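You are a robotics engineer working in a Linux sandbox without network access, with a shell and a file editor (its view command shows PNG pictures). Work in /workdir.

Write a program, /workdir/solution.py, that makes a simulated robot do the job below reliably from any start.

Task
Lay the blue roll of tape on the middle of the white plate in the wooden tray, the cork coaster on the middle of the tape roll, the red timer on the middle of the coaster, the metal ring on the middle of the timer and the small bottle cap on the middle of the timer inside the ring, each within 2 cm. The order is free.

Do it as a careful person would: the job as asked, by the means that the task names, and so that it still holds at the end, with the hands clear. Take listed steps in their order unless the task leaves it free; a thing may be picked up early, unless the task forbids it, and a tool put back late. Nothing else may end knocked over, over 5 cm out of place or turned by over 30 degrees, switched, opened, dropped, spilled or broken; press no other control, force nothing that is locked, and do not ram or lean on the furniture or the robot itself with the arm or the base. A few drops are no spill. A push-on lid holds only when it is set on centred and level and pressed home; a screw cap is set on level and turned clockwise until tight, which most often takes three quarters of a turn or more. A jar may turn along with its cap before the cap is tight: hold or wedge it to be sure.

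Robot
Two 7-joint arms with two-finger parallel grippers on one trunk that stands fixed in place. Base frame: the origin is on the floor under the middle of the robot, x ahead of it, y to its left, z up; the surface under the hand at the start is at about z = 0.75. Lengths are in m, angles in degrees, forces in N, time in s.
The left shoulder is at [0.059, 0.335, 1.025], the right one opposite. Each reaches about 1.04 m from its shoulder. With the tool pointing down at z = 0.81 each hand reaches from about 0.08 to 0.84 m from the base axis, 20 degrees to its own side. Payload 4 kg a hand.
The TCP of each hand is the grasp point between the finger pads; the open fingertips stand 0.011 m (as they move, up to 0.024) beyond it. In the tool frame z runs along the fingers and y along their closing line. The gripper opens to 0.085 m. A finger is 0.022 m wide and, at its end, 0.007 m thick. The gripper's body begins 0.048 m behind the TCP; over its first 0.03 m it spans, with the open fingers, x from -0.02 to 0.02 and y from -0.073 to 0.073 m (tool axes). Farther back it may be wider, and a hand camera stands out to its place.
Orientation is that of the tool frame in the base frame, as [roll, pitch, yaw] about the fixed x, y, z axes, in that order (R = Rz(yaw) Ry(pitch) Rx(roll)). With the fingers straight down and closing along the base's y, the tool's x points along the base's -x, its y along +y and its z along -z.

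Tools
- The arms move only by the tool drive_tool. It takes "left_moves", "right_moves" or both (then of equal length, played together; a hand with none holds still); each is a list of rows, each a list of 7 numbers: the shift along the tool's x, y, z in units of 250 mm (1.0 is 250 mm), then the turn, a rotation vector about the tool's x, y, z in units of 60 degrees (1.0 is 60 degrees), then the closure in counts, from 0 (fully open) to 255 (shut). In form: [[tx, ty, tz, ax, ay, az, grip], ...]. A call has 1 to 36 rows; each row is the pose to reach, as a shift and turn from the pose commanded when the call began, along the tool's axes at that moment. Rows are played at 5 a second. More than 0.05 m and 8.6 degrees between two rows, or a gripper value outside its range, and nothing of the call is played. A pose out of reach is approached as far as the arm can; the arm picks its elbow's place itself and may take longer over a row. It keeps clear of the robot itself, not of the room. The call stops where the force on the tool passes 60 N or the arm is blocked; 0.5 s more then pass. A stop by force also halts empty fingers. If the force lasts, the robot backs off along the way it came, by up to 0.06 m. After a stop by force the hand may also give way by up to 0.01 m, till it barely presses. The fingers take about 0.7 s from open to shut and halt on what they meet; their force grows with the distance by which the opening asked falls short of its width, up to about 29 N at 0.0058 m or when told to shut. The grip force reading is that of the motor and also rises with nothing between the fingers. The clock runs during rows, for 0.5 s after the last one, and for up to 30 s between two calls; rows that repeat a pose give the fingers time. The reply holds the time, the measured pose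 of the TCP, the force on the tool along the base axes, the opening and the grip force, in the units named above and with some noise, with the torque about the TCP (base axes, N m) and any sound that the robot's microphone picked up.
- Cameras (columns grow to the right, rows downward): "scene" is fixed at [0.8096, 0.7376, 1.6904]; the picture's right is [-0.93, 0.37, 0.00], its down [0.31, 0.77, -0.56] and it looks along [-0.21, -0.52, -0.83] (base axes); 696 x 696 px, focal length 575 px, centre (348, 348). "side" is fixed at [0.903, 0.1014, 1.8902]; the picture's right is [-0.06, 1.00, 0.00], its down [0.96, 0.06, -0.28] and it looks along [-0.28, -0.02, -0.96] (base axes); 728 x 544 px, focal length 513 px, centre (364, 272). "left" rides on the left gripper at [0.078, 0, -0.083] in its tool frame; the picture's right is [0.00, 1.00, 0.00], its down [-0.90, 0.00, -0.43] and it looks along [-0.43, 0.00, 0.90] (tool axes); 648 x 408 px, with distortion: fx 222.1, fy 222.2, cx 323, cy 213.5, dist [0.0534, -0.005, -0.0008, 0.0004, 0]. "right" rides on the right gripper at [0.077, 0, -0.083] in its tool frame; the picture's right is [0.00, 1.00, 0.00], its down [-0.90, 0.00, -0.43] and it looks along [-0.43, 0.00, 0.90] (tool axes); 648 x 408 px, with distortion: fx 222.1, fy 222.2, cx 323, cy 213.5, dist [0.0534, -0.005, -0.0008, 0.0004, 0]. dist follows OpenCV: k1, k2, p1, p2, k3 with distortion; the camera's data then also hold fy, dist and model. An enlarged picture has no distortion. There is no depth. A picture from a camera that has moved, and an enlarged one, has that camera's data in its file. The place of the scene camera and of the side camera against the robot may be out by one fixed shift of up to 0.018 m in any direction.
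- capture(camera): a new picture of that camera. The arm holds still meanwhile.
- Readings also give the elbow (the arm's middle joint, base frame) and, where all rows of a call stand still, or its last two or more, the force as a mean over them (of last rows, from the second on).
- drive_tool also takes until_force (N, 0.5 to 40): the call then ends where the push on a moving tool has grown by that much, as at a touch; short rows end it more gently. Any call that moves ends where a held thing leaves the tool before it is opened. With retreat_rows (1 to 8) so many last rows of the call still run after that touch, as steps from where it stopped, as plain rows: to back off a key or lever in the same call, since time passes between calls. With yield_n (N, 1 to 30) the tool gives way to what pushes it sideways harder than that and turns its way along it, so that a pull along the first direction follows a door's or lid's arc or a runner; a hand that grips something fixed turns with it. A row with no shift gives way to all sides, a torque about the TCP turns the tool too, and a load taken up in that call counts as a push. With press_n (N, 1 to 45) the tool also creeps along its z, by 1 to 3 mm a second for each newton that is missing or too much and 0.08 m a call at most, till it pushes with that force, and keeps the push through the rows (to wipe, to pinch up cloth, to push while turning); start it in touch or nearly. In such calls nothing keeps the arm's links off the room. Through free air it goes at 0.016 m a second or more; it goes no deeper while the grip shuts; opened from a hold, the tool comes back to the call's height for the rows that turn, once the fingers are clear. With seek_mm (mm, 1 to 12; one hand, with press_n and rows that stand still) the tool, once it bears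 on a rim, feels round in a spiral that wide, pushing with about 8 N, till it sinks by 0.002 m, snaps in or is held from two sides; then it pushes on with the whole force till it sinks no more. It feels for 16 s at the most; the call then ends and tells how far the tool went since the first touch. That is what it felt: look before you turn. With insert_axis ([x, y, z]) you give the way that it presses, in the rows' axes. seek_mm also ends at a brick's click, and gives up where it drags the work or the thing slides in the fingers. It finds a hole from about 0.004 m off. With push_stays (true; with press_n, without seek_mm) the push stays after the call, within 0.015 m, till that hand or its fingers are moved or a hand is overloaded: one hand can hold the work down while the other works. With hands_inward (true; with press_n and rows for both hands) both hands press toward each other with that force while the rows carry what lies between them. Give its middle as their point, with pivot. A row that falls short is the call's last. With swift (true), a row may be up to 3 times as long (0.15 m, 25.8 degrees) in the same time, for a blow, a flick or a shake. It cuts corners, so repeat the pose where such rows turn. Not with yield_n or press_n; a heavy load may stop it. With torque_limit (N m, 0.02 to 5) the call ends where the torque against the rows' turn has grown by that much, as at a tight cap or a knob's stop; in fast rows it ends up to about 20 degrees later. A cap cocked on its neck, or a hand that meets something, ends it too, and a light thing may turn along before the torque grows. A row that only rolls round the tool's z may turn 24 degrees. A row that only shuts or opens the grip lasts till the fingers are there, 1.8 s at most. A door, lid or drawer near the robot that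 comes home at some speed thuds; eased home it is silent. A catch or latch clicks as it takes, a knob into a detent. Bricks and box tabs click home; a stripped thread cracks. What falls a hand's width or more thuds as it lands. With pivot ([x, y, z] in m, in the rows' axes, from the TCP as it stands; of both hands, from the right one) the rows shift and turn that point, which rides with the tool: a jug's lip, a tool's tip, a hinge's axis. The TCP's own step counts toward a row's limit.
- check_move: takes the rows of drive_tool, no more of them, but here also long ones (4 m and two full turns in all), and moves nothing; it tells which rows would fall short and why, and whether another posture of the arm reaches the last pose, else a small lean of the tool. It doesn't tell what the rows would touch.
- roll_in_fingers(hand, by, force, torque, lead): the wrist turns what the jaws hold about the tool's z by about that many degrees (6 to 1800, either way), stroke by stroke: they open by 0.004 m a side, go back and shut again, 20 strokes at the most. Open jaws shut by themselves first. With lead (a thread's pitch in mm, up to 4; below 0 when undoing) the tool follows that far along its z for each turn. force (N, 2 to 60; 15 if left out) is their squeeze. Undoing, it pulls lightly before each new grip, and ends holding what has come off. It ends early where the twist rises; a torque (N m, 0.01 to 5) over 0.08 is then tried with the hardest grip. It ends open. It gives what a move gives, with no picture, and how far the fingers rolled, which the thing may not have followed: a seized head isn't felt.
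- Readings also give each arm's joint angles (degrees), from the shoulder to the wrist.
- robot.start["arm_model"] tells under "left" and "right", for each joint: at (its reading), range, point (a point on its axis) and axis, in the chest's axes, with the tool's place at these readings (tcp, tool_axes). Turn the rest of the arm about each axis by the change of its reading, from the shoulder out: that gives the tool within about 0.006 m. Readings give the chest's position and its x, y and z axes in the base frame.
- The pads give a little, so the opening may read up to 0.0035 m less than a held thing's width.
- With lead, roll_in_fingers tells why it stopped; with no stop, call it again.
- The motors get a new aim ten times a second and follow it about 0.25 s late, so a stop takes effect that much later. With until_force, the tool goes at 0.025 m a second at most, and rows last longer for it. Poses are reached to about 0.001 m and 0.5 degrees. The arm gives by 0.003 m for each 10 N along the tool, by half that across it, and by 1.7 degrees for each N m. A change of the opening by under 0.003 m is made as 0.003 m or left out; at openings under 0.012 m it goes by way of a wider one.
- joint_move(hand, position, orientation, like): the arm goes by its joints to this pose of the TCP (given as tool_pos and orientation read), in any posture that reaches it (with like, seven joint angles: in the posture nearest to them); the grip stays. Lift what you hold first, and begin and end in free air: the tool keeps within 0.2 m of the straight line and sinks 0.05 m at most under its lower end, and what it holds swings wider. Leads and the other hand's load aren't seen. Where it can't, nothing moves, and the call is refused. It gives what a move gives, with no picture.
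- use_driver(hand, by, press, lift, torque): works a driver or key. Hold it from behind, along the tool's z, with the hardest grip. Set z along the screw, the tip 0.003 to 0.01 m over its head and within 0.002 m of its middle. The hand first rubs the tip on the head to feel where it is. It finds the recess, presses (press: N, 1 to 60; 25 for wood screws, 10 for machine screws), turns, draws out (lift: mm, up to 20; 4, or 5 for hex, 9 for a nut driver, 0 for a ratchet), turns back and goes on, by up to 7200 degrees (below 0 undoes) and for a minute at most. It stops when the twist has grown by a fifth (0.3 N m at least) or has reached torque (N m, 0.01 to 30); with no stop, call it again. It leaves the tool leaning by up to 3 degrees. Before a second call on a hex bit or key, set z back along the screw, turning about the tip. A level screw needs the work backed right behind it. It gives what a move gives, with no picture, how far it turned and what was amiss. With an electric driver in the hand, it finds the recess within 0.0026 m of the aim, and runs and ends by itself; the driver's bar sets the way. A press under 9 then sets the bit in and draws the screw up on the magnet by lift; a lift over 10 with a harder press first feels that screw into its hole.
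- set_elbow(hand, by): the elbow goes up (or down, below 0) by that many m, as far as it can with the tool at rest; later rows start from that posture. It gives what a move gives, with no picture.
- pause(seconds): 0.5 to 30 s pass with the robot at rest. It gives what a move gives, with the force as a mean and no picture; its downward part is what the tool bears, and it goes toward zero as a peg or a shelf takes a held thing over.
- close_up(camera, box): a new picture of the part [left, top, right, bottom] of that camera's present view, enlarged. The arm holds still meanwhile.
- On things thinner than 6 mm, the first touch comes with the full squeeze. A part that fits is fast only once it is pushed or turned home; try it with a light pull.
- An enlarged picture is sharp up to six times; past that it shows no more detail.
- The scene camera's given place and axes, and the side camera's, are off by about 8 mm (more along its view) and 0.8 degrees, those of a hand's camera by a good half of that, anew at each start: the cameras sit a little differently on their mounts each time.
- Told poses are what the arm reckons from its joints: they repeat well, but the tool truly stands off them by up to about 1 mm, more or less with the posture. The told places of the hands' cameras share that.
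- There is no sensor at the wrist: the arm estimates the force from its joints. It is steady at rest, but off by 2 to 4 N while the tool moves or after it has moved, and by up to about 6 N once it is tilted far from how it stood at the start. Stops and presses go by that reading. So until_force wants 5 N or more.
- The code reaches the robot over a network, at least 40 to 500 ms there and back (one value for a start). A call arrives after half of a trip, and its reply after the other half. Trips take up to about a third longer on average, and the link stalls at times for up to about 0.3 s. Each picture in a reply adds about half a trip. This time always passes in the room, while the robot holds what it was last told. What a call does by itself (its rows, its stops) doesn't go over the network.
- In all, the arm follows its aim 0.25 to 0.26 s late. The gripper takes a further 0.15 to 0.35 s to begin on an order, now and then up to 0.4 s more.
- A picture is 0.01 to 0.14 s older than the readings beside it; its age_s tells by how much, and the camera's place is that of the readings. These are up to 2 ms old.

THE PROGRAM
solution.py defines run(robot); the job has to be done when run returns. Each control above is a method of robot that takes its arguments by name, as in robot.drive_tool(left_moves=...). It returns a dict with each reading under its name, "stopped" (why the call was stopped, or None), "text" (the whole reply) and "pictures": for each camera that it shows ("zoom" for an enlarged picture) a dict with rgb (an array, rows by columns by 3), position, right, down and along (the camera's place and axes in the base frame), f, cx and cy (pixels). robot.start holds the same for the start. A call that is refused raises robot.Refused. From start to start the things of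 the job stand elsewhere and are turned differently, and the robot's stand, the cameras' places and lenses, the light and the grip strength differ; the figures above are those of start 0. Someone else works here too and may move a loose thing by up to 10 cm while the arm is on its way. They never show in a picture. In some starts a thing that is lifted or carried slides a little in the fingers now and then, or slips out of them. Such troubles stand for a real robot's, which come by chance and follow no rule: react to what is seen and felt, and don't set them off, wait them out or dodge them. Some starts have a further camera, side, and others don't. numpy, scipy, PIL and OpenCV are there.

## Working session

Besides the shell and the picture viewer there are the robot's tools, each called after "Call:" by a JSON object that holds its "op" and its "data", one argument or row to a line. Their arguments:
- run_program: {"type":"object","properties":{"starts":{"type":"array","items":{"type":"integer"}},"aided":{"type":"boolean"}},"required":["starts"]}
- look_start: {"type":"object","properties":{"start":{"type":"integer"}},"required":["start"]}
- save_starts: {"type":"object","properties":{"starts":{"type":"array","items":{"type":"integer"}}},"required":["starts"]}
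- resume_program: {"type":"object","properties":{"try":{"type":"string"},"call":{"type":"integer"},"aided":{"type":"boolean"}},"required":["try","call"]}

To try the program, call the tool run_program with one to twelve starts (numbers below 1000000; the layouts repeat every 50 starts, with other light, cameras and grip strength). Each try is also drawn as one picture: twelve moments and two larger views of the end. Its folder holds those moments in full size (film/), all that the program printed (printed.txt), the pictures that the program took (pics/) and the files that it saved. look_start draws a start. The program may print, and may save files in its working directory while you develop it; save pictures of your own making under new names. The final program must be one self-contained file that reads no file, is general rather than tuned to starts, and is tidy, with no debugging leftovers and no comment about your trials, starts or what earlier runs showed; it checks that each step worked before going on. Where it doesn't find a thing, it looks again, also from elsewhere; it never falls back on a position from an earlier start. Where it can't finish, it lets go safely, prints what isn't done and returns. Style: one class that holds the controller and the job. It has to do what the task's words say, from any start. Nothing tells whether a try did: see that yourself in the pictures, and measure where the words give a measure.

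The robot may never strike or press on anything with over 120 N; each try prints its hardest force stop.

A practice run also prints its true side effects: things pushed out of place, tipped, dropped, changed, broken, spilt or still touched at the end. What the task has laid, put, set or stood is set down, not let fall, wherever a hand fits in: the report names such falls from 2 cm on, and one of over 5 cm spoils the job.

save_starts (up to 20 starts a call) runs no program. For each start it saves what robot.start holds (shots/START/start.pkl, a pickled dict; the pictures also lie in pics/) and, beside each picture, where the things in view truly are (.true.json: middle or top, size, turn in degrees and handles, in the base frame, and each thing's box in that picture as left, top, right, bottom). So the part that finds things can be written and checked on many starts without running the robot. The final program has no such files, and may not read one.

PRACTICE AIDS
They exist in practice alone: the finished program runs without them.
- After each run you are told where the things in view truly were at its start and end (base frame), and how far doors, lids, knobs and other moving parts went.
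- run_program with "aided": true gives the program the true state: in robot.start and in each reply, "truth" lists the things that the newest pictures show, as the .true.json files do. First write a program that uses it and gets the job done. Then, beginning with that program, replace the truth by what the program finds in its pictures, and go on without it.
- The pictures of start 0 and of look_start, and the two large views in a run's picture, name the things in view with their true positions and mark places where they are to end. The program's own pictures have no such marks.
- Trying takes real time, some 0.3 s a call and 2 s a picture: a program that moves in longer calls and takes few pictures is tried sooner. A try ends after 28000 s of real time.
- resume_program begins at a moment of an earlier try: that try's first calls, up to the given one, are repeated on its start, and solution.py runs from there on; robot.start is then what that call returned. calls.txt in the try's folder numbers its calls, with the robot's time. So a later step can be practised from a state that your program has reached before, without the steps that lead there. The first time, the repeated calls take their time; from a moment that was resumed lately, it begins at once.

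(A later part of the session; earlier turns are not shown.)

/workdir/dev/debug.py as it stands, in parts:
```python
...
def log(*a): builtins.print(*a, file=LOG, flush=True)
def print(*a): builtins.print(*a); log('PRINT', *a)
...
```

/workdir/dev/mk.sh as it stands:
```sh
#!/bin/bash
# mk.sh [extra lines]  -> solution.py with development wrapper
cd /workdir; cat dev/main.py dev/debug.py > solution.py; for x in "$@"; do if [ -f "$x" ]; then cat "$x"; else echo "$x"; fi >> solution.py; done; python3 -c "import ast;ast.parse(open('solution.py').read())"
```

Call:
{"op": "resume_program", "data": {
  "try": "025_start113",
  "call": 234,
  "aided": true
}}

```text
start 113: the program ran to its end; ended at 495 s after 14 calls; force stops 0; side effects: none; picture: runs/028_start113/film.png
truly, at the start (base frame, m): masking tape middle [0.592, 0.301, 0.762], turned 101.0 degrees; side plate top [0.73, -0.161, 0.765], turned -90.0 degrees; coaster middle [0.405, -0.099, 0.753], turned 117.0 degrees; kitchen timer middle [0.566, -0.561, 0.767], turned -61.0 degrees; coaster top [0.405, -0.099, 0.756], turned 117.0 degrees; napkin ring middle [0.47, 0.138, 0.764], turned -161.0 degrees; dial middle [0.566, -0.561, 0.798], turned to 0.0 degrees (shut 0.0, open 355.0); lid middle [0.77, 0.189, 0.756], turned -90.0 degrees; side plate middle [0.73, -0.161, 0.769], turned -90.0 degrees; wooden tray middle [0.73, -0.161, 0.781], turned -90.0 degrees
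truly, at the end (base frame, m): masking tape middle [0.728, -0.16, 0.778], turned 83.0 degrees; side plate top [0.73, -0.161, 0.765], turned -90.0 degrees; coaster middle [0.729, -0.16, 0.793], turned 156.0 degrees; kitchen timer middle [0.731, -0.16, 0.813], turned -22.0 degrees; coaster top [0.729, -0.16, 0.796], turned 156.0 degrees; napkin ring middle [0.731, -0.161, 0.872], turned 159.0 degrees; dial middle [0.731, -0.16, 0.844], turned to 0.0 degrees (shut 0.0, open 355.0); lid middle [0.73, -0.16, 0.865], turned -116.0 degrees
truly, parts that move: dial turns from 0 (shut) to 355 (open) degrees: 0 at the start, 0 to 0 on the way, 0 at the end; box end flap turns from 0 (shut) to 90 (open) degrees: 0 at the start, 0 to 0 on the way, 0 at the end
The stack is complete.
```

```bash
cd /workdir/runs; sed -e 's/array//g; s/  */ /g; s/J\[[^]]*\]//g; s/the force on the tool changed.*/TOUCH/' 028_start113/log.txt | cut -c1-150; echo; grep -E 'PICK|slide_coaster|STACK|drift|early' 027_start112/log.txt | sed -e 's/array//g; s/  */ /g; s/J\[[^]]*\]//g; s/the force on the tool changed.*/TOUCH/' | cut -c1-150 | head -40
```

```text
 #1 469 bring/carry l [0.6689, -0.1131, 0.9292]  F[1.0, -1.4, -1.2] w0.0445 
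 #2 471 bring/carry l [0.7243, -0.1553, 0.9292]  F[1.0, -0.3, -2.8] w0.0445 
 #3 472 set_down/carry l [0.7246, -0.1561, 0.914]  F[1.0, -0.3, -1.7] w0.0445 
 HELD ring [ -0.2 -0.5 -19.2] tilt 2
 v1 set_down/drift/drift ring ok sc 0.57 sh 0.73 gr -0.2 err -1.4 1.7 -2.7 tilt 2
 drift [ -1.8389 1.4056 -21.8689]
 #5 474 set_down/carry l [0.7269, -0.157, 0.9144]  F[2.6, 0.4, -2.0] w0.0445 
 #6 477 lower/carry l [0.7271, -0.1569, 0.9062]  F[1.0, 1.2, -0.4] w0.0445 stopped in row 13 (left hand): TOUCH
 #7 478 lower/shift l [0.7271, -0.1567, 0.9094]  F[2.0, 0.3, -1.3] w0.0445 
 #8 481 lower/carry l [0.7274, -0.1569, 0.906]  F[2.0, -0.2, -0.7] w0.0445 stopped in row 11 (left hand): TOUCH
 early 0.018688086723262498
 #9 482 release/set_jaws l [0.7262, -0.1567, 0.906]  F[1.0, 0.2, -1.2] w0.0695 
 #10 484 rise/shift l [0.7259, -0.1569, 0.9498]  F[0.3, -0.2, -2.1] w0.0695 
 #11 486 look_at/travel l [0.6697, -0.1146, 1.0152]  F[-0.5, 1.3, -2.1] w0.0851 
 v2 inspect/inspect/look_at plate ok sc 1.00 sh 1.00 gr 0.1 err -0.3 0.7 0.0 tilt None
 v2 inspect/inspect/look_at ring ok sc 0.75 sh 1.00 gr -0.6 err -0.9 1.6 0.5 tilt 0
 v2 inspect/inspect/look_at cap ok sc 0.98 sh 0.86 gr 0.1 err 0.3 -0.2 0.0 tilt 0
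STACK ['plate', 'tape', 'coaster', 'timer', 'cap', 'ring'] [0.7, 1.6, 0.9, 0.8, 0.4] cpu 1
 #13 492 <lambda>/rest l [0.4009, 0.5209, 1.0287]  F[3.6, 0.3, -2.0] w0.0851 
 #14 495 rest/unwind l [0.3999, 0.5199, 1.0296]  F[2.5, 1.1, -1.8] w0.0851 
PRINT The stack is complete.

STACK ['plate', 'tape'] [1.8] cpu 1
 v2 slide_coaster/hover/has_moved coaster ok sc 0.99 sh 1.00 gr -0.3 err 0.6 1.0 0.0 tilt 0
 #9 210 set_aside/slide_coaster r [0.5072, -0.0979, 0.7854]  F[-0.2, -0.1, 0.1] w0.0192 
 v3 set_aside/slide_coaster/has_moved coaster ok sc 0.88 sh 1.00 gr -0.6 err 0.9 0.6 0.0 tilt 0
 #11 213 slide_coaster/shift r [0.5074, -0.0978, 0.7802]  F[-1.1, 0.1, 0.9] w0.0192 stopped in row 10 (right hand): TOUCH
 #12 215 set_aside/slide_coaster r [0.4641, -0.1145, 0.7801]  F[2.4, 0.5, 6.2] w0.0192 
 #13 217 slide_coaster/shift r [0.4618, -0.1158, 0.876]  F[0.2, -0.5, 0.6] w0.0192 
 v4 set_aside/slide_coaster/has_moved coaster NO sc 0.24 sh 1.00 gr -0.2 err 1.3 0.3 0.0 tilt 0
 v4 set_aside/slide_coaster/has_moved coaster ok sc 0.99 sh 1.00 gr -0.2 err 1.3 0.3 0.0 tilt 0
 v5 slide_coaster/hover/has_moved coaster ok sc 1.00 sh 1.00 gr -0.2 err 1.6 0.1 0.0 tilt 0
 #19 227 set_aside/slide_coaster r [0.4788, -0.1095, 0.7847]  F[1.3, -0.4, -0.5] w0.0192 
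 v6 set_aside/slide_coaster/has_moved coaster ok sc 0.89 sh 1.00 gr -0.5 err 1.6 0.0 0.0 tilt 0
 #21 230 slide_coaster/shift r [0.4795, -0.1088, 0.7803]  F[-0.7, -0.4, 0.6] w0.0192 stopped in row 9 (right hand): TOUCH
 #22 232 set_aside/slide_coaster r [0.4594, -0.1164, 0.7802]  F[4.5, 0.5, 8.1] w0.0192 
 #23 234 slide_coaster/shift r [0.4561, -0.1178, 0.8756]  F[-0.3, -1.1, -0.5] w0.0192 
 v7 set_aside/slide_coaster/has_moved coaster ok sc 0.80 sh 1.00 gr -0.2 err 0.9 0.2 0.0 tilt 0
STACK ['plate', 'tape'] [1.9] cpu 3
PICK coaster {'left': 1, 'right': -1} 25 20 -2 [ 0.4589 -0.1168 0.75 ] [ 0.7302 -0.1716 0.79 ]
 v13 drift/drift/locate coaster ok sc 0.93 sh 0.94 gr -0.8 err 0.8 1.7 -0.2 tilt 1
 v14 drift/drift/locate coaster ok sc 0.95 sh 0.92 gr -0.2 err 1.4 -0.4 -0.2 tilt 0
 drift [-0.4861 -0.1922 0. ]
 v17 drift/drift/locate coaster ok sc 0.74 sh 0.79 gr -0.7 err 0.8 1.5 -0.4 tilt 0
 v18 drift/drift/locate coaster ok sc 0.84 sh 0.85 gr -0.2 err 0.6 -2.1 -0.4 tilt 0
 drift [-0.695 -0.0868 0. ]
 early 0.0012943365782638327
STACK ['plate', 'tape', 'coaster'] [1.7, 1.4] cpu 4
PICK timer {'right': 0} 10 -13 14 [ 0.5075 -0.438 0.75 ] [ 0.7304 -0.1709 0.796 ]
 v23 drift/drift/locate timer ok sc 0.76 sh 0.82 gr 0.8 err -0.3 -0.2 0.0 tilt 0
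 drift [-0.4602 -0.7993 0. ]
 early 0.0010236442088599196
STACK ['plate', 'tape', 'coaster', 'timer'] [1.7, 1.1, 2.0] cpu 4
PICK cap {'left': 0} 35 -13 -37 [0.7669 0.1755 0.75 ] [ 0.7311 -0.1695 0.8585]
 v28 drift/drift/locate cap ok sc 0.87 sh 1.00 gr -0.8 err 2.1 -1.3 -0.1 tilt 0
 drift [ 0.4956 -0.5284 0. ]
 early -0.00011707173673680682
STACK ['plate', 'tape', 'coaster', 'timer', 'cap'] [1.7, 1.1, 1.2, 0.9] cpu 5
PICK ring {'right': 0} 30 36 14 [ 0.5056 -0.0169 0.75 ] [ 0.7316 -0.1715 0.8585]
 v33 set_down/drift/drift ring ok sc 0.53 sh 0.80 gr -0.0 err 1.2 0.4 -3.0 tilt 1
 drift [ 0.2762 -0.1384 -3.0874]
 early 8.808672326243716e-05
```

```bash
cd /workdir/dev; ./mk.sh
```

```text
(no output)
```

Call:
{"op": "run_program", "data": {
  "starts": [131,132,133,134,135,136,137,138,139,150,151,152],
  "aided": true
}}

```text
start 131: the program ran to its end; ended at 336 s after 167 calls; force stops 0; side effects: none; picture: runs/029_start131/film.png
truly, at the start (base frame, m): masking tape middle [0.454, 0.336, 0.762], turned 10.0 degrees; side plate top [0.68, -0.086, 0.765], turned -90.0 degrees; coaster middle [0.404, -0.359, 0.753], turned 108.0 degrees; kitchen timer middle [0.686, -0.421, 0.767], turned -7.0 degrees; coaster top [0.404, -0.359, 0.756], turned 108.0 degrees; napkin ring middle [0.465, 0.149, 0.764], turned -54.0 degrees; dial middle [0.686, -0.421, 0.798], turned to 0.0 degrees (shut 0.0, open 355.0); lid middle [0.72, 0.264, 0.756], turned -90.0 degrees; side plate middle [0.68, -0.086, 0.769], turned -90.0 degrees; wooden tray middle [0.68, -0.086, 0.781], turned -90.0 degrees; marker pen middle [0.767, -0.503, 0.759], turned -110.0 degrees
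truly, at the end (base frame, m): masking tape middle [0.679, -0.087, 0.778], turned -53.0 degrees; side plate top [0.68, -0.086, 0.765], turned -90.0 degrees; coaster middle [0.679, -0.087, 0.793], turned 117.0 degrees; kitchen timer middle [0.677, -0.088, 0.813], turned 22.0 degrees; coaster top [0.679, -0.087, 0.796], turned 117.0 degrees; napkin ring middle [0.678, -0.088, 0.872], turned -94.0 degrees; dial middle [0.677, -0.088, 0.844], turned to 0.1 degrees (shut 0.0, open 355.0); lid middle [0.677, -0.088, 0.865], turned -118.0 degrees; marker pen middle [0.767, -0.503, 0.759], turned -110.0 degrees
truly, parts that move: dial turns from 0 (shut) to 355 (open) degrees: 0 at the start, 0 to 0.1 on the way, 0.1 at the end; box end flap turns from 0 (shut) to 90 (open) degrees: 0 at the start, 0 to 0 on the way, 0 at the end
The stack is complete.

start 132: the program ran to its end; ended at 652 s after 296 calls; force stops 0; side effects: none; picture: runs/029_start132/film.png
truly, at the start (base frame, m): masking tape middle [0.811, 0.299, 0.762], turned 163.0 degrees; side plate top [0.73, -0.161, 0.765], turned -90.0 degrees; coaster middle [0.482, -0.453, 0.753], turned -60.0 degrees; kitchen timer middle [0.671, -0.524, 0.767], turned 48.0 degrees; coaster top [0.482, -0.453, 0.756], turned -60.0 degrees; napkin ring middle [0.382, 0.04, 0.764], turned -83.0 degrees; dial middle [0.671, -0.524, 0.798], turned to 0.0 degrees (shut 0.0, open 355.0); lid middle [0.77, 0.189, 0.756], turned -90.0 degrees; side plate middle [0.73, -0.161, 0.769], turned -90.0 degrees; wooden tray middle [0.73, -0.161, 0.781], turned -90.0 degrees
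truly, at the end (base frame, m): masking tape middle [0.73, -0.16, 0.778], turned 170.0 degrees; side plate top [0.73, -0.161, 0.765], turned -90.0 degrees; coaster middle [0.732, -0.16, 0.793], turned -61.0 degrees; kitchen timer middle [0.734, -0.159, 0.813], turned 80.0 degrees; coaster top [0.732, -0.16, 0.796], turned -61.0 degrees; napkin ring middle [0.734, -0.161, 0.872], turned -119.0 degrees; dial middle [0.734, -0.159, 0.844], turned to 0.7 degrees (shut 0.0, open 355.0); lid middle [0.734, -0.159, 0.865], turned -115.0 degrees
truly, parts that move: dial turns from 0 (shut) to 355 (open) degrees: 0 at the start, 0 to 0.7 on the way, 0.7 at the end; box end flap turns from 0 (shut) to 90 (open) degrees: 0 at the start, 0 to 0 on the way, 0 at the end; rear dust flap turns from 0 (shut) to 120 (open) degrees: 1.5 at the start, 1.5 to 1.5 on the way, 1.5 at the end; tuck tab turns from 0 (shut) to 80 (open) degrees: 3.1 at the start, 3.1 to 3.1 on the way, 3.1 at the end
Setback: the tape is not in the fingers
Setback: the tape is not in the fingers
The stack is complete.

start 133: the program ran to its end; ended at 354 s after 183 calls; force stops 0; side effects: none; picture: runs/029_start133/film.png
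truly, at the start (base frame, m): masking tape middle [0.556, 0.515, 0.762], turned -77.0 degrees; side plate top [0.73, -0.094, 0.765], turned -90.0 degrees; coaster middle [0.401, -0.215, 0.753], turned -132.0 degrees; kitchen timer middle [0.486, -0.48, 0.767], turned -41.0 degrees; coaster top [0.401, -0.215, 0.756], turned -132.0 degrees; napkin ring middle [0.393, 0.084, 0.764], turned 65.0 degrees; dial middle [0.486, -0.48, 0.798], turned to 0.0 degrees (shut 0.0, open 355.0); lid middle [0.77, 0.256, 0.756], turned -90.0 degrees; marker pen middle [0.817, -0.503, 0.759], turned -110.0 degrees
truly, at the end (base frame, m): masking tape middle [0.73, -0.094, 0.778], turned -112.0 degrees; side plate top [0.73, -0.094, 0.765], turned -90.0 degrees; coaster middle [0.73, -0.094, 0.793], turned -149.0 degrees; kitchen timer middle [0.728, -0.094, 0.813], turned -3.0 degrees; coaster top [0.73, -0.094, 0.796], turned -149.0 degrees; napkin ring middle [0.727, -0.094, 0.872], turned 115.0 degrees; dial middle [0.728, -0.094, 0.844], turned to 0.0 degrees (shut 0.0, open 355.0); lid middle [0.726, -0.094, 0.865], turned -116.0 degrees
truly, parts that move: dial turns from 0 (shut) to 355 (open) degrees: 0 at the start, 0 to 0.5 on the way, 0 at the end; box end flap turns from 0 (shut) to 90 (open) degrees: 0 at the start, 0 to 0 on the way, 0 at the end
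The stack is complete.

start 134: the program ran to its end; ended at 317 s after 162 calls; force stops 0; side effects: none; picture: runs/029_start134/film.png
truly, at the start (base frame, m): masking tape middle [0.732, 0.499, 0.762], turned 7.0 degrees; side plate top [0.68, 0.044, 0.765], turned -90.0 degrees; coaster middle [0.407, -0.271, 0.753], turned 80.0 degrees; kitchen timer middle [0.503, -0.529, 0.767], turned 159.0 degrees; coaster top [0.407, -0.271, 0.756], turned 80.0 degrees; napkin ring middle [0.37, 0.245, 0.764], turned 99.0 degrees; dial middle [0.503, -0.529, 0.798], turned to 0.0 degrees (shut 0.0, open 355.0); lid middle [0.72, 0.394, 0.756], turned -90.0 degrees; side plate middle [0.68, 0.044, 0.769], turned -90.0 degrees; wooden tray middle [0.68, 0.044, 0.781], turned -90.0 degrees
truly, at the end (base frame, m): masking tape middle [0.68, 0.045, 0.778], turned -30.0 degrees; side plate top [0.68, 0.044, 0.765], turned -90.0 degrees; coaster middle [0.681, 0.045, 0.793], turned 77.0 degrees; kitchen timer middle [0.679, 0.044, 0.813], turned -146.0 degrees; coaster top [0.681, 0.045, 0.796], turned 77.0 degrees; napkin ring middle [0.679, 0.044, 0.872], turned 166.0 degrees; dial middle [0.679, 0.044, 0.844], turned to 0.1 degrees (shut 0.0, open 355.0); lid middle [0.679, 0.044, 0.865], turned -121.0 degrees; marker pen middle [0.767, -0.503, 0.759], turned -110.0 degrees
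truly, parts that move: dial turns from 0 (shut) to 355 (open) degrees: 0 at the start, 0 to 0.4 on the way, 0.1 at the end; box end flap turns from 0 (shut) to 90 (open) degrees: 0 at the start, 0 to 0 on the way, 0 at the end
The stack is complete.

start 135: the program ran to its end; ended at 335 s after 163 calls; force stops 0; side effects: none; picture: runs/029_start135/film.png
truly, at the start (base frame, m): masking tape middle [0.719, 0.6, 0.762], turned -27.0 degrees; side plate top [0.78, 0.015, 0.765], turned -90.0 degrees; coaster middle [0.463, 0.065, 0.753], turned 170.0 degrees; kitchen timer middle [0.635, -0.276, 0.767], turned -10.0 degrees; coaster top [0.463, 0.065, 0.756], turned 170.0 degrees; napkin ring middle [0.487, 0.468, 0.764], turned 114.0 degrees; dial middle [0.635, -0.276, 0.798], turned to 0.0 degrees (shut 0.0, open 355.0); lid middle [0.82, 0.365, 0.756], turned -90.0 degrees; side plate middle [0.78, 0.015, 0.769], turned -90.0 degrees; wooden tray middle [0.78, 0.015, 0.781], turned -90.0 degrees
truly, at the end (base frame, m): masking tape middle [0.78, 0.015, 0.778], turned -72.0 degrees; side plate top [0.78, 0.015, 0.765], turned -90.0 degrees; coaster middle [0.781, 0.016, 0.793], turned 166.0 degrees; kitchen timer middle [0.781, 0.015, 0.813], turned -36.0 degrees; coaster top [0.781, 0.016, 0.796], turned 166.0 degrees; napkin ring middle [0.781, 0.015, 0.872], turned 103.0 degrees; dial middle [0.781, 0.015, 0.844], turned to 0.2 degrees (shut 0.0, open 355.0); lid middle [0.78, 0.015, 0.865], turned -117.0 degrees
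truly, parts that move: dial turns from 0 (shut) to 355 (open) degrees: 0 at the start, 0 to 0.2 on the way, 0.2 at the end; box end flap turns from 0 (shut) to 90 (open) degrees: 0 at the start, 0 to 0 on the way, 0 at the end
The stack is complete.

start 136: the program ran to its end; ended at 324 s after 168 calls; force stops 0; side effects: none; picture: runs/029_start136/film.png
truly, at the start (base frame, m): masking tape middle [0.673, 0.423, 0.762], turned 104.0 degrees; side plate top [0.73, 0.044, 0.765], turned -90.0 degrees; coaster middle [0.491, -0.048, 0.753], turned 53.0 degrees; kitchen timer middle [0.42, -0.22, 0.767], turned -74.0 degrees; coaster top [0.491, -0.048, 0.756], turned 53.0 degrees; napkin ring middle [0.452, 0.342, 0.764], turned -54.0 degrees; dial middle [0.42, -0.22, 0.798], turned to 0.0 degrees (shut 0.0, open 355.0); lid middle [0.77, 0.394, 0.756], turned -90.0 degrees; side plate middle [0.73, 0.044, 0.769], turned -90.0 degrees; wooden tray middle [0.73, 0.044, 0.781], turned -90.0 degrees
truly, at the end (base frame, m): masking tape middle [0.731, 0.044, 0.778], turned 65.0 degrees; side plate top [0.73, 0.044, 0.765], turned -90.0 degrees; coaster middle [0.731, 0.044, 0.793], turned 30.0 degrees; kitchen timer middle [0.731, 0.044, 0.813], turned -2.0 degrees; coaster top [0.731, 0.044, 0.796], turned 30.0 degrees; napkin ring middle [0.731, 0.043, 0.872], turned -19.0 degrees; dial middle [0.731, 0.044, 0.844], turned to 0.0 degrees (shut 0.0, open 355.0); lid middle [0.731, 0.044, 0.865], turned -119.0 degrees
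truly, parts that move: dial turns from 0 (shut) to 355 (open) degrees: 0 at the start, 0 to 0 on the way, 0 at the end; tuck tab turns from 0 (shut) to 80 (open) degrees: 3.1 at the start, 3.1 to 3.1 on the way, 3.1 at the end; box end flap turns from 0 (shut) to 90 (open) degrees: 0 at the start, 0 to 0 on the way, 0 at the end
The stack is complete.

start 137: the program ran to its end; ended at 349 s after 162 calls; force stops 0; side effects: none; picture: runs/029_start137/film.png
truly, at the start (base frame, m): masking tape middle [0.598, 0.593, 0.762], turned 74.0 degrees; side plate top [0.774, 0.05, 0.765], turned -90.0 degrees; coaster middle [0.503, 0.114, 0.753], turned -104.0 degrees; kitchen timer middle [0.541, -0.49, 0.767], turned 142.0 degrees; coaster top [0.503, 0.114, 0.756], turned -104.0 degrees; napkin ring middle [0.415, 0.418, 0.764], turned 102.0 degrees; dial middle [0.541, -0.49, 0.798], turned to 0.0 degrees (shut 0.0, open 355.0); lid middle [0.814, 0.4, 0.756], turned -90.0 degrees
truly, at the end (base frame, m): masking tape middle [0.774, 0.05, 0.778], turned 42.0 degrees; side plate top [0.774, 0.05, 0.765], turned -90.0 degrees; coaster middle [0.774, 0.048, 0.793], turned -110.0 degrees; kitchen timer middle [0.775, 0.047, 0.813], turned -171.0 degrees; coaster top [0.774, 0.048, 0.796], turned -110.0 degrees; napkin ring middle [0.775, 0.047, 0.872], turned 7.0 degrees; dial middle [0.775, 0.047, 0.844], turned to 0.0 degrees (shut 0.0, open 355.0); lid middle [0.775, 0.047, 0.865], turned -118.0 degrees
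truly, parts that move: dial turns from 0 (shut) to 355 (open) degrees: 0 at the start, 0 to 0 on the way, 0 at the end; box end flap turns from 0 (shut) to 90 (open) degrees: 0 at the start, 0 to 0 on the way, 0 at the end
The stack is complete.

start 138: the program ran to its end; ended at 376 s after 161 calls; force stops 0; side effects: none; picture: runs/029_start138/film.png
truly, at the start (base frame, m): masking tape middle [0.63, 0.33, 0.762], turned 79.0 degrees; side plate top [0.73, -0.044, 0.765], turned -90.0 degrees; coaster middle [0.485, -0.292, 0.753], turned 74.0 degrees; kitchen timer middle [0.625, -0.393, 0.767], turned -135.0 degrees; coaster top [0.485, -0.292, 0.756], turned 74.0 degrees; napkin ring middle [0.386, 0.308, 0.764], turned -131.0 degrees; dial middle [0.625, -0.393, 0.798], turned to 0.0 degrees (shut 0.0, open 355.0); lid middle [0.77, 0.306, 0.756], turned -90.0 degrees
truly, at the end (base frame, m): masking tape middle [0.73, -0.044, 0.778], turned 37.0 degrees; side plate top [0.73, -0.044, 0.765], turned -90.0 degrees; coaster middle [0.731, -0.045, 0.793], turned 96.0 degrees; kitchen timer middle [0.732, -0.045, 0.813], turned -106.0 degrees; coaster top [0.731, -0.045, 0.796], turned 96.0 degrees; napkin ring middle [0.733, -0.044, 0.872], turned -77.0 degrees; dial middle [0.732, -0.045, 0.844], turned to 0.1 degrees (shut 0.0, open 355.0); lid middle [0.733, -0.044, 0.865], turned -116.0 degrees
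truly, parts that move: dial turns from 0 (shut) to 355 (open) degrees: 0 at the start, 0 to 0.1 on the way, 0.1 at the end; box end flap turns from 0 (shut) to 90 (open) degrees: 0 at the start, 0 to 0 on the way, 0 at the end
The stack is complete.

start 139: the program ran to its end; ended at 352 s after 174 calls; force stops 0; side effects: none; picture: runs/029_start139/film.png
truly, at the start (base frame, m): masking tape middle [0.57, 0.469, 0.762], turned 179.0 degrees; side plate top [0.73, 0.074, 0.765], turned -90.0 degrees; coaster middle [0.426, 0.168, 0.753], turned 141.0 degrees; kitchen timer middle [0.822, -0.219, 0.767], turned -105.0 degrees; coaster top [0.426, 0.168, 0.756], turned 141.0 degrees; napkin ring middle [0.38, 0.364, 0.764], turned -86.0 degrees; dial middle [0.822, -0.219, 0.798], turned to 0.0 degrees (shut 0.0, open 355.0); lid middle [0.77, 0.424, 0.756], turned -90.0 degrees; side plate middle [0.73, 0.074, 0.769], turned -90.0 degrees; wooden tray middle [0.73, 0.074, 0.781], turned -90.0 degrees
truly, at the end (base frame, m): masking tape middle [0.73, 0.074, 0.778], turned -178.0 degrees; side plate top [0.73, 0.074, 0.765], turned -90.0 degrees; coaster middle [0.728, 0.074, 0.793], turned 142.0 degrees; kitchen timer middle [0.729, 0.073, 0.813], turned -121.0 degrees; coaster top [0.728, 0.074, 0.796], turned 142.0 degrees; napkin ring middle [0.73, 0.073, 0.872], turned -37.0 degrees; dial middle [0.729, 0.073, 0.844], turned to 0.0 degrees (shut 0.0, open 355.0); lid middle [0.729, 0.073, 0.865], turned -119.0 degrees
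truly, parts that move: dial turns from 0 (shut) to 355 (open) degrees: 0 at the start, 0 to 0 on the way, 0 at the end; box end flap turns from 0 (shut) to 90 (open) degrees: 0 at the start, 0 to 0 on the way, 0 at the end
The stack is complete.

start 150: the program ran to its end; ended at 727 s after 375 calls; force stops 0; side effects: none; picture: runs/029_start150/film.png
truly, at the start (base frame, m): masking tape middle [0.757, 0.574, 0.762], turned 57.0 degrees; side plate top [0.73, 0.066, 0.765], turned -90.0 degrees; coaster middle [0.422, -0.179, 0.753], turned 39.0 degrees; kitchen timer middle [0.734, -0.399, 0.767], turned -3.0 degrees; coaster top [0.422, -0.179, 0.756], turned 39.0 degrees; napkin ring middle [0.486, 0.202, 0.764], turned 31.0 degrees; dial middle [0.734, -0.399, 0.798], turned to 0.0 degrees (shut 0.0, open 355.0); lid middle [0.77, 0.416, 0.756], turned -90.0 degrees; side plate middle [0.73, 0.066, 0.769], turned -90.0 degrees; wooden tray middle [0.73, 0.066, 0.781], turned -90.0 degrees
truly, at the end (base frame, m): masking tape middle [0.729, 0.067, 0.778], turned -4.0 degrees; side plate top [0.73, 0.066, 0.765], turned -90.0 degrees; coaster middle [0.729, 0.068, 0.793], turned 19.0 degrees; kitchen timer middle [0.726, 0.066, 0.813], turned 34.0 degrees; coaster top [0.729, 0.068, 0.796], turned 19.0 degrees; napkin ring middle [0.727, 0.066, 0.872], turned 56.0 degrees; dial middle [0.726, 0.066, 0.844], turned to 0.0 degrees (shut 0.0, open 355.0); lid middle [0.727, 0.066, 0.865], turned 87.0 degrees
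truly, parts that move: dial turns from 0 (shut) to 355 (open) degrees: 0 at the start, 0 to 0 on the way, 0 at the end; tuck tab turns from 0 (shut) to 80 (open) degrees: 3.1 at the start, 3.1 to 3.1 on the way, 3.1 at the end; box end flap turns from 0 (shut) to 90 (open) degrees: 0 at the start, 0 to 0 on the way, 0 at the end
Setback: the cap is not in the fingers
Setback: stopped in row 6 (left hand): the held thing left the tool; the commanded pose is now the measured one
The stack is complete.

start 151: the program ran to its end; ended at 411 s after 210 calls; force stops 0; side effects: none; picture: runs/029_start151/film.png
truly, at the start (base frame, m): masking tape middle [0.828, 0.359, 0.762], turned -70.0 degrees; side plate top [0.78, -0.168, 0.765], turned -90.0 degrees; coaster middle [0.519, -0.091, 0.753], turned -112.0 degrees; kitchen timer middle [0.475, -0.472, 0.767], turned 114.0 degrees; coaster top [0.519, -0.091, 0.756], turned -112.0 degrees; napkin ring middle [0.664, 0.23, 0.764], turned 153.0 degrees; dial middle [0.475, -0.472, 0.798], turned to 0.0 degrees (shut 0.0, open 355.0); lid middle [0.82, 0.182, 0.756], turned -90.0 degrees; side plate middle [0.78, -0.168, 0.769], turned -90.0 degrees; wooden tray middle [0.78, -0.168, 0.781], turned -90.0 degrees
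truly, at the end (base frame, m): masking tape middle [0.779, -0.168, 0.778], turned -93.0 degrees; side plate top [0.78, -0.168, 0.765], turned -90.0 degrees; coaster middle [0.779, -0.169, 0.793], turned -106.0 degrees; kitchen timer middle [0.778, -0.169, 0.813], turned 148.0 degrees; coaster top [0.779, -0.169, 0.796], turned -106.0 degrees; napkin ring middle [0.777, -0.169, 0.872], turned 128.0 degrees; dial middle [0.778, -0.169, 0.844], turned to 0.0 degrees (shut 0.0, open 355.0); lid middle [0.778, -0.169, 0.865], turned -114.0 degrees
truly, parts that move: dial turns from 0 (shut) to 355 (open) degrees: 0 at the start, 0 to 0 on the way, 0 at the end; box end flap turns from 0 (shut) to 90 (open) degrees: 0 at the start, 0 to 0 on the way, 0 at the end; tuck tab turns from 0 (shut) to 80 (open) degrees: 3.1 at the start, 3.1 to 3.1 on the way, 3.1 at the end
Setback: the timer is not in the fingers
The stack is complete.

start 152: the program ran to its end; ended at 318 s after 160 calls; force stops 0; side effects: none; picture: runs/029_start152/film.png
truly, at the start (base frame, m): masking tape middle [0.537, 0.586, 0.762], turned 47.0 degrees; side plate top [0.73, 0.085, 0.765], turned -90.0 degrees; coaster middle [0.462, -0.176, 0.753], turned 111.0 degrees; kitchen timer middle [0.621, -0.504, 0.767], turned 113.0 degrees; coaster top [0.462, -0.176, 0.756], turned 111.0 degrees; napkin ring middle [0.474, 0.273, 0.764], turned -164.0 degrees; dial middle [0.621, -0.504, 0.798], turned to 0.0 degrees (shut 0.0, open 355.0); lid middle [0.77, 0.435, 0.756], turned -90.0 degrees; side plate middle [0.73, 0.085, 0.769], turned -90.0 degrees; wooden tray middle [0.73, 0.085, 0.781], turned -90.0 degrees
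truly, at the end (base frame, m): masking tape middle [0.73, 0.084, 0.778], turned 15.0 degrees; side plate top [0.73, 0.085, 0.765], turned -90.0 degrees; coaster middle [0.73, 0.084, 0.793], turned 102.0 degrees; kitchen timer middle [0.73, 0.083, 0.813], turned 162.0 degrees; coaster top [0.73, 0.084, 0.796], turned 102.0 degrees; napkin ring middle [0.728, 0.084, 0.872], turned -129.0 degrees; dial middle [0.73, 0.083, 0.844], turned to 0.5 degrees (shut 0.0, open 355.0); lid middle [0.73, 0.083, 0.865], turned -119.0 degrees
truly, parts that move: dial turns from 0 (shut) to 355 (open) degrees: 0 at the start, 0 to 0.5 on the way, 0.5 at the end; tuck tab turns from 0 (shut) to 80 (open) degrees: 3.1 at the start, 3.1 to 3.1 on the way, 3.1 at the end; box end flap turns from 0 (shut) to 90 (open) degrees: 0 at the start, 0 to 0 on the way, 0 at the end
The stack is complete.
```

```bash
cd /workdir/dev; cat > q9.py <<'E'
import glob,re,collections,numpy as np
S=collections.defaultdict(list); touches=collections.Counter(); F=[]
for f in sorted(glob.glob('/workdir/runs/02[4569]_*/log.txt')):
    if '025_start112' in f: continue
    tag=f.split('/')[-2]
    for l in open(f):
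        m=re.match(r'\s+v(\d+) (\S+) (\w+) (ok|NO) sc (\S+) sh (\S+) gr (\S+) err (\S+) (\S+) (\S+) tilt (\S+)',l)
        if m:
            v,who,n,ok,sc,sh,gr,ex,ey,ez,t=m.groups(); e=np.hypot(float(ex),float(ey))
            if ok=='ok' and e>7 and 'calibrate' not in who: print('BAD',tag,l.strip()[:110])
            if ok=='NO' and e<4 and abs(float(ez))<3 and float(sc)>.3: print('MISS',tag,l.strip()[:110])
            if ok=='ok': S[who.split('/')[-1] if 'drift' not in who else 'drift',n].append(min(float(sc),float(sh)))
        if l.startswith('  #'):
            who=l.split()[2]
            if 'stopped' in l and 'left the tool' not in l: touches[who]+=1
            for g in re.findall(r'F\[([^]]*)\]',l): F.append((np.linalg.norm([float(x) for x in g.split(',')]),tag,who))
        if l.startswith('FLIP final') and any(int(x)>3 for x in re.findall(r': (\d+)',l)): print(tag,l.strip())
print(touches); print([(round(a,1),b,c) for a,b,c in sorted(F)[-4:]])
for k,v in sorted(S.items()): print(k,len(v),np.round(np.percentile(v,[0,5,50]),2))
E
python3 q9.py
```

```text
BAD 024_start100 v21 pick/pick/has_moved cap ok sc 0.89 sh 0.78 gr 2.2 err 0.6 7.5 0.5 tilt 0
MISS 024_start100 v28 pick/pick/has_moved coaster NO sc 0.54 sh 0.60 gr -0.6 err 0.5 -0.1 0.0 tilt 0
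BAD 024_start106 v2 survey/search/look_at plate ok sc 1.00 sh 1.00 gr 3.2 err 7.2 2.7 0.0 tilt None
BAD 024_start107 v21 pick/pick/has_moved coaster ok sc 0.94 sh 1.00 gr -3.1 err 82.2 429.4 0.0 tilt 0
MISS 025_start113 v38 pick/pick/has_moved coaster NO sc 0.54 sh 0.64 gr -0.7 err 0.6 1.3 0.0 tilt 0
MISS 025_start113 v38 pick/pick/has_moved coaster NO sc 0.54 sh 0.64 gr -0.7 err 0.6 1.3 0.0 tilt 0
BAD 025_start113 v76 drift/drift/locate ring ok sc 0.46 sh 0.81 gr -0.5 err 7.4 -3.4 21.5 tilt 0
025_start113 FLIP final {'tape': 0, 'coaster': 0, 'timer': 0, 'cap': 0, 'ring': 178, 'plate': None}
MISS 025_start121 v32 set_aside/slide_coaster/has_moved coaster NO sc 0.38 sh 1.00 gr -0.1 err 0.2 -0.1 0.0 tilt 0
MISS 025_start122 v24 pick/hover/has_moved coaster NO sc 0.54 sh 1.00 gr -0.3 err 0.2 -0.3 0.0 tilt 0
MISS 025_start122 v24 pick/hover/has_moved coaster NO sc 0.54 sh 1.00 gr -0.3 err 0.2 -0.3 0.0 tilt 0
BAD 026_start112 v2 survey/search/look_at plate ok sc 1.00 sh 1.00 gr -2.7 err -6.4 -4.2 0.0 tilt None
MISS 026_start113 v26 pick/pick/has_moved coaster NO sc 0.54 sh 0.67 gr -0.7 err 0.3 0.8 0.0 tilt 0
MISS 026_start113 v26 pick/pick/has_moved coaster NO sc 0.54 sh 0.67 gr -0.7 err 0.3 0.8 0.0 tilt 0
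BAD 026_start125 v2 survey/search/look_at plate ok sc 1.00 sh 1.00 gr 0.5 err 6.4 3.0 0.0 tilt None
BAD 026_start127 v2 survey/search/look_at plate ok sc 1.00 sh 1.00 gr -0.2 err -8.0 -6.1 0.0 tilt None
BAD 026_start129 v2 survey/search/look_at plate ok sc 1.00 sh 1.00 gr -0.4 err -5.5 -7.3 0.0 tilt None
MISS 026_start129 v30 pick/pick/has_moved coaster NO sc 0.54 sh 0.44 gr -0.6 err 0.7 -3.3 0.0 tilt 0
BAD 029_start131 v2 survey/search/look_at plate ok sc 1.00 sh 1.00 gr 0.0 err 0.9 -7.4 0.0 tilt None
MISS 029_start132 v50 set_aside/slide_coaster/has_moved coaster NO sc 0.70 sh 0.97 gr -0.5 err -0.8 -0.1 0.0 tilt 0
MISS 029_start132 v86 set_down/drift/drift ring NO sc 0.42 sh 0.80 gr -0.1 err -1.0 -1.2 -2.4 tilt 0
BAD 029_start135 v2 survey/search/look_at plate ok sc 1.00 sh 1.00 gr 1.2 err -6.8 -3.5 0.0 tilt None
BAD 029_start135 v19 pick/hover/has_moved cap ok sc 0.94 sh 0.98 gr -0.5 err -1.9 7.5 0.5 tilt 0
BAD 029_start136 v21 pick/pick/has_moved cap ok sc 0.64 sh 0.73 gr -0.2 err -5.4 4.9 0.5 tilt 0
BAD 029_start137 v19 pick/hover/has_moved cap ok sc 0.76 sh 0.93 gr -0.2 err -6.7 4.1 0.5 tilt 0
BAD 029_start150 v21 pick/pick/has_moved cap ok sc 0.80 sh 0.83 gr -0.5 err 0.3 9.9 0.5 tilt 0
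BAD 029_start151 v2 survey/search/look_at plate ok sc 1.00 sh 1.00 gr -1.8 err -1.6 7.6 0.0 tilt None
Counter({'lower/carry': 209, 'slide_coaster/shift': 8, 'right_cap/relocate': 7, 'pick/pick': 6, 'set_aside/relocate': 3, 'set_down/carry': 3, 'let_go/shift': 1, 'find/relocate': 1})
[(np.float64(8.5), '029_start137', 'pick/pick'), (np.float64(8.8), '029_start132', 'set_aside/slide_coaster'), (np.float64(10.1), '029_start132', 'set_aside/slide_coaster'), (np.float64(11.8), '025_start121', 'set_aside/slide_coaster')]
('drift', 'cap') 47 [0.85 0.87 0.92]
('drift', 'coaster') 180 [0.48 0.59 0.8 ]
('drift', 'ring') 47 [0.45 0.47 0.6 ]
('drift', 'tape') 45 [0.48 0.71 0.98]
('drift', 'timer') 45 [0.57 0.62 0.75]
('has_moved', 'cap') 111 [0.64 0.82 0.99]
('has_moved', 'coaster') 210 [0.55 0.64 0.98]
('has_moved', 'ring') 103 [0.72 0.78 0.89]
('has_moved', 'tape') 111 [0.83 0.93 0.99]
('has_moved', 'timer') 101 [0.7  0.79 0.91]
('locate', 'cap') 53 [0.85 0.87 0.98]
('locate', 'coaster') 45 [0.67 0.74 0.91]
('locate', 'plate') 45 [0.8  0.82 0.85]
('locate', 'tape') 90 [0.71 0.71 0.75]
('locate', 'timer') 47 [0.54 0.86 0.9 ]
('look_at', 'cap') 118 [0.79 0.87 0.97]
('look_at', 'coaster') 53 [0.98 0.98 0.99]
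('look_at', 'plate') 690 [0.96 0.99 1.  ]
('look_at', 'ring') 52 [0.74 0.78 0.89]
('look_at', 'tape') 55 [0.97 0.98 0.99]
('look_at', 'timer') 59 [0.86 0.88 0.93]
```

```bash
cd /workdir && cp dev/main.py solution.py && wc -l solution.py && grep -n "truth\|open(\|imwrite\|pickle\|np.load" solution.py | head
```

```text
1407 solution.py
```

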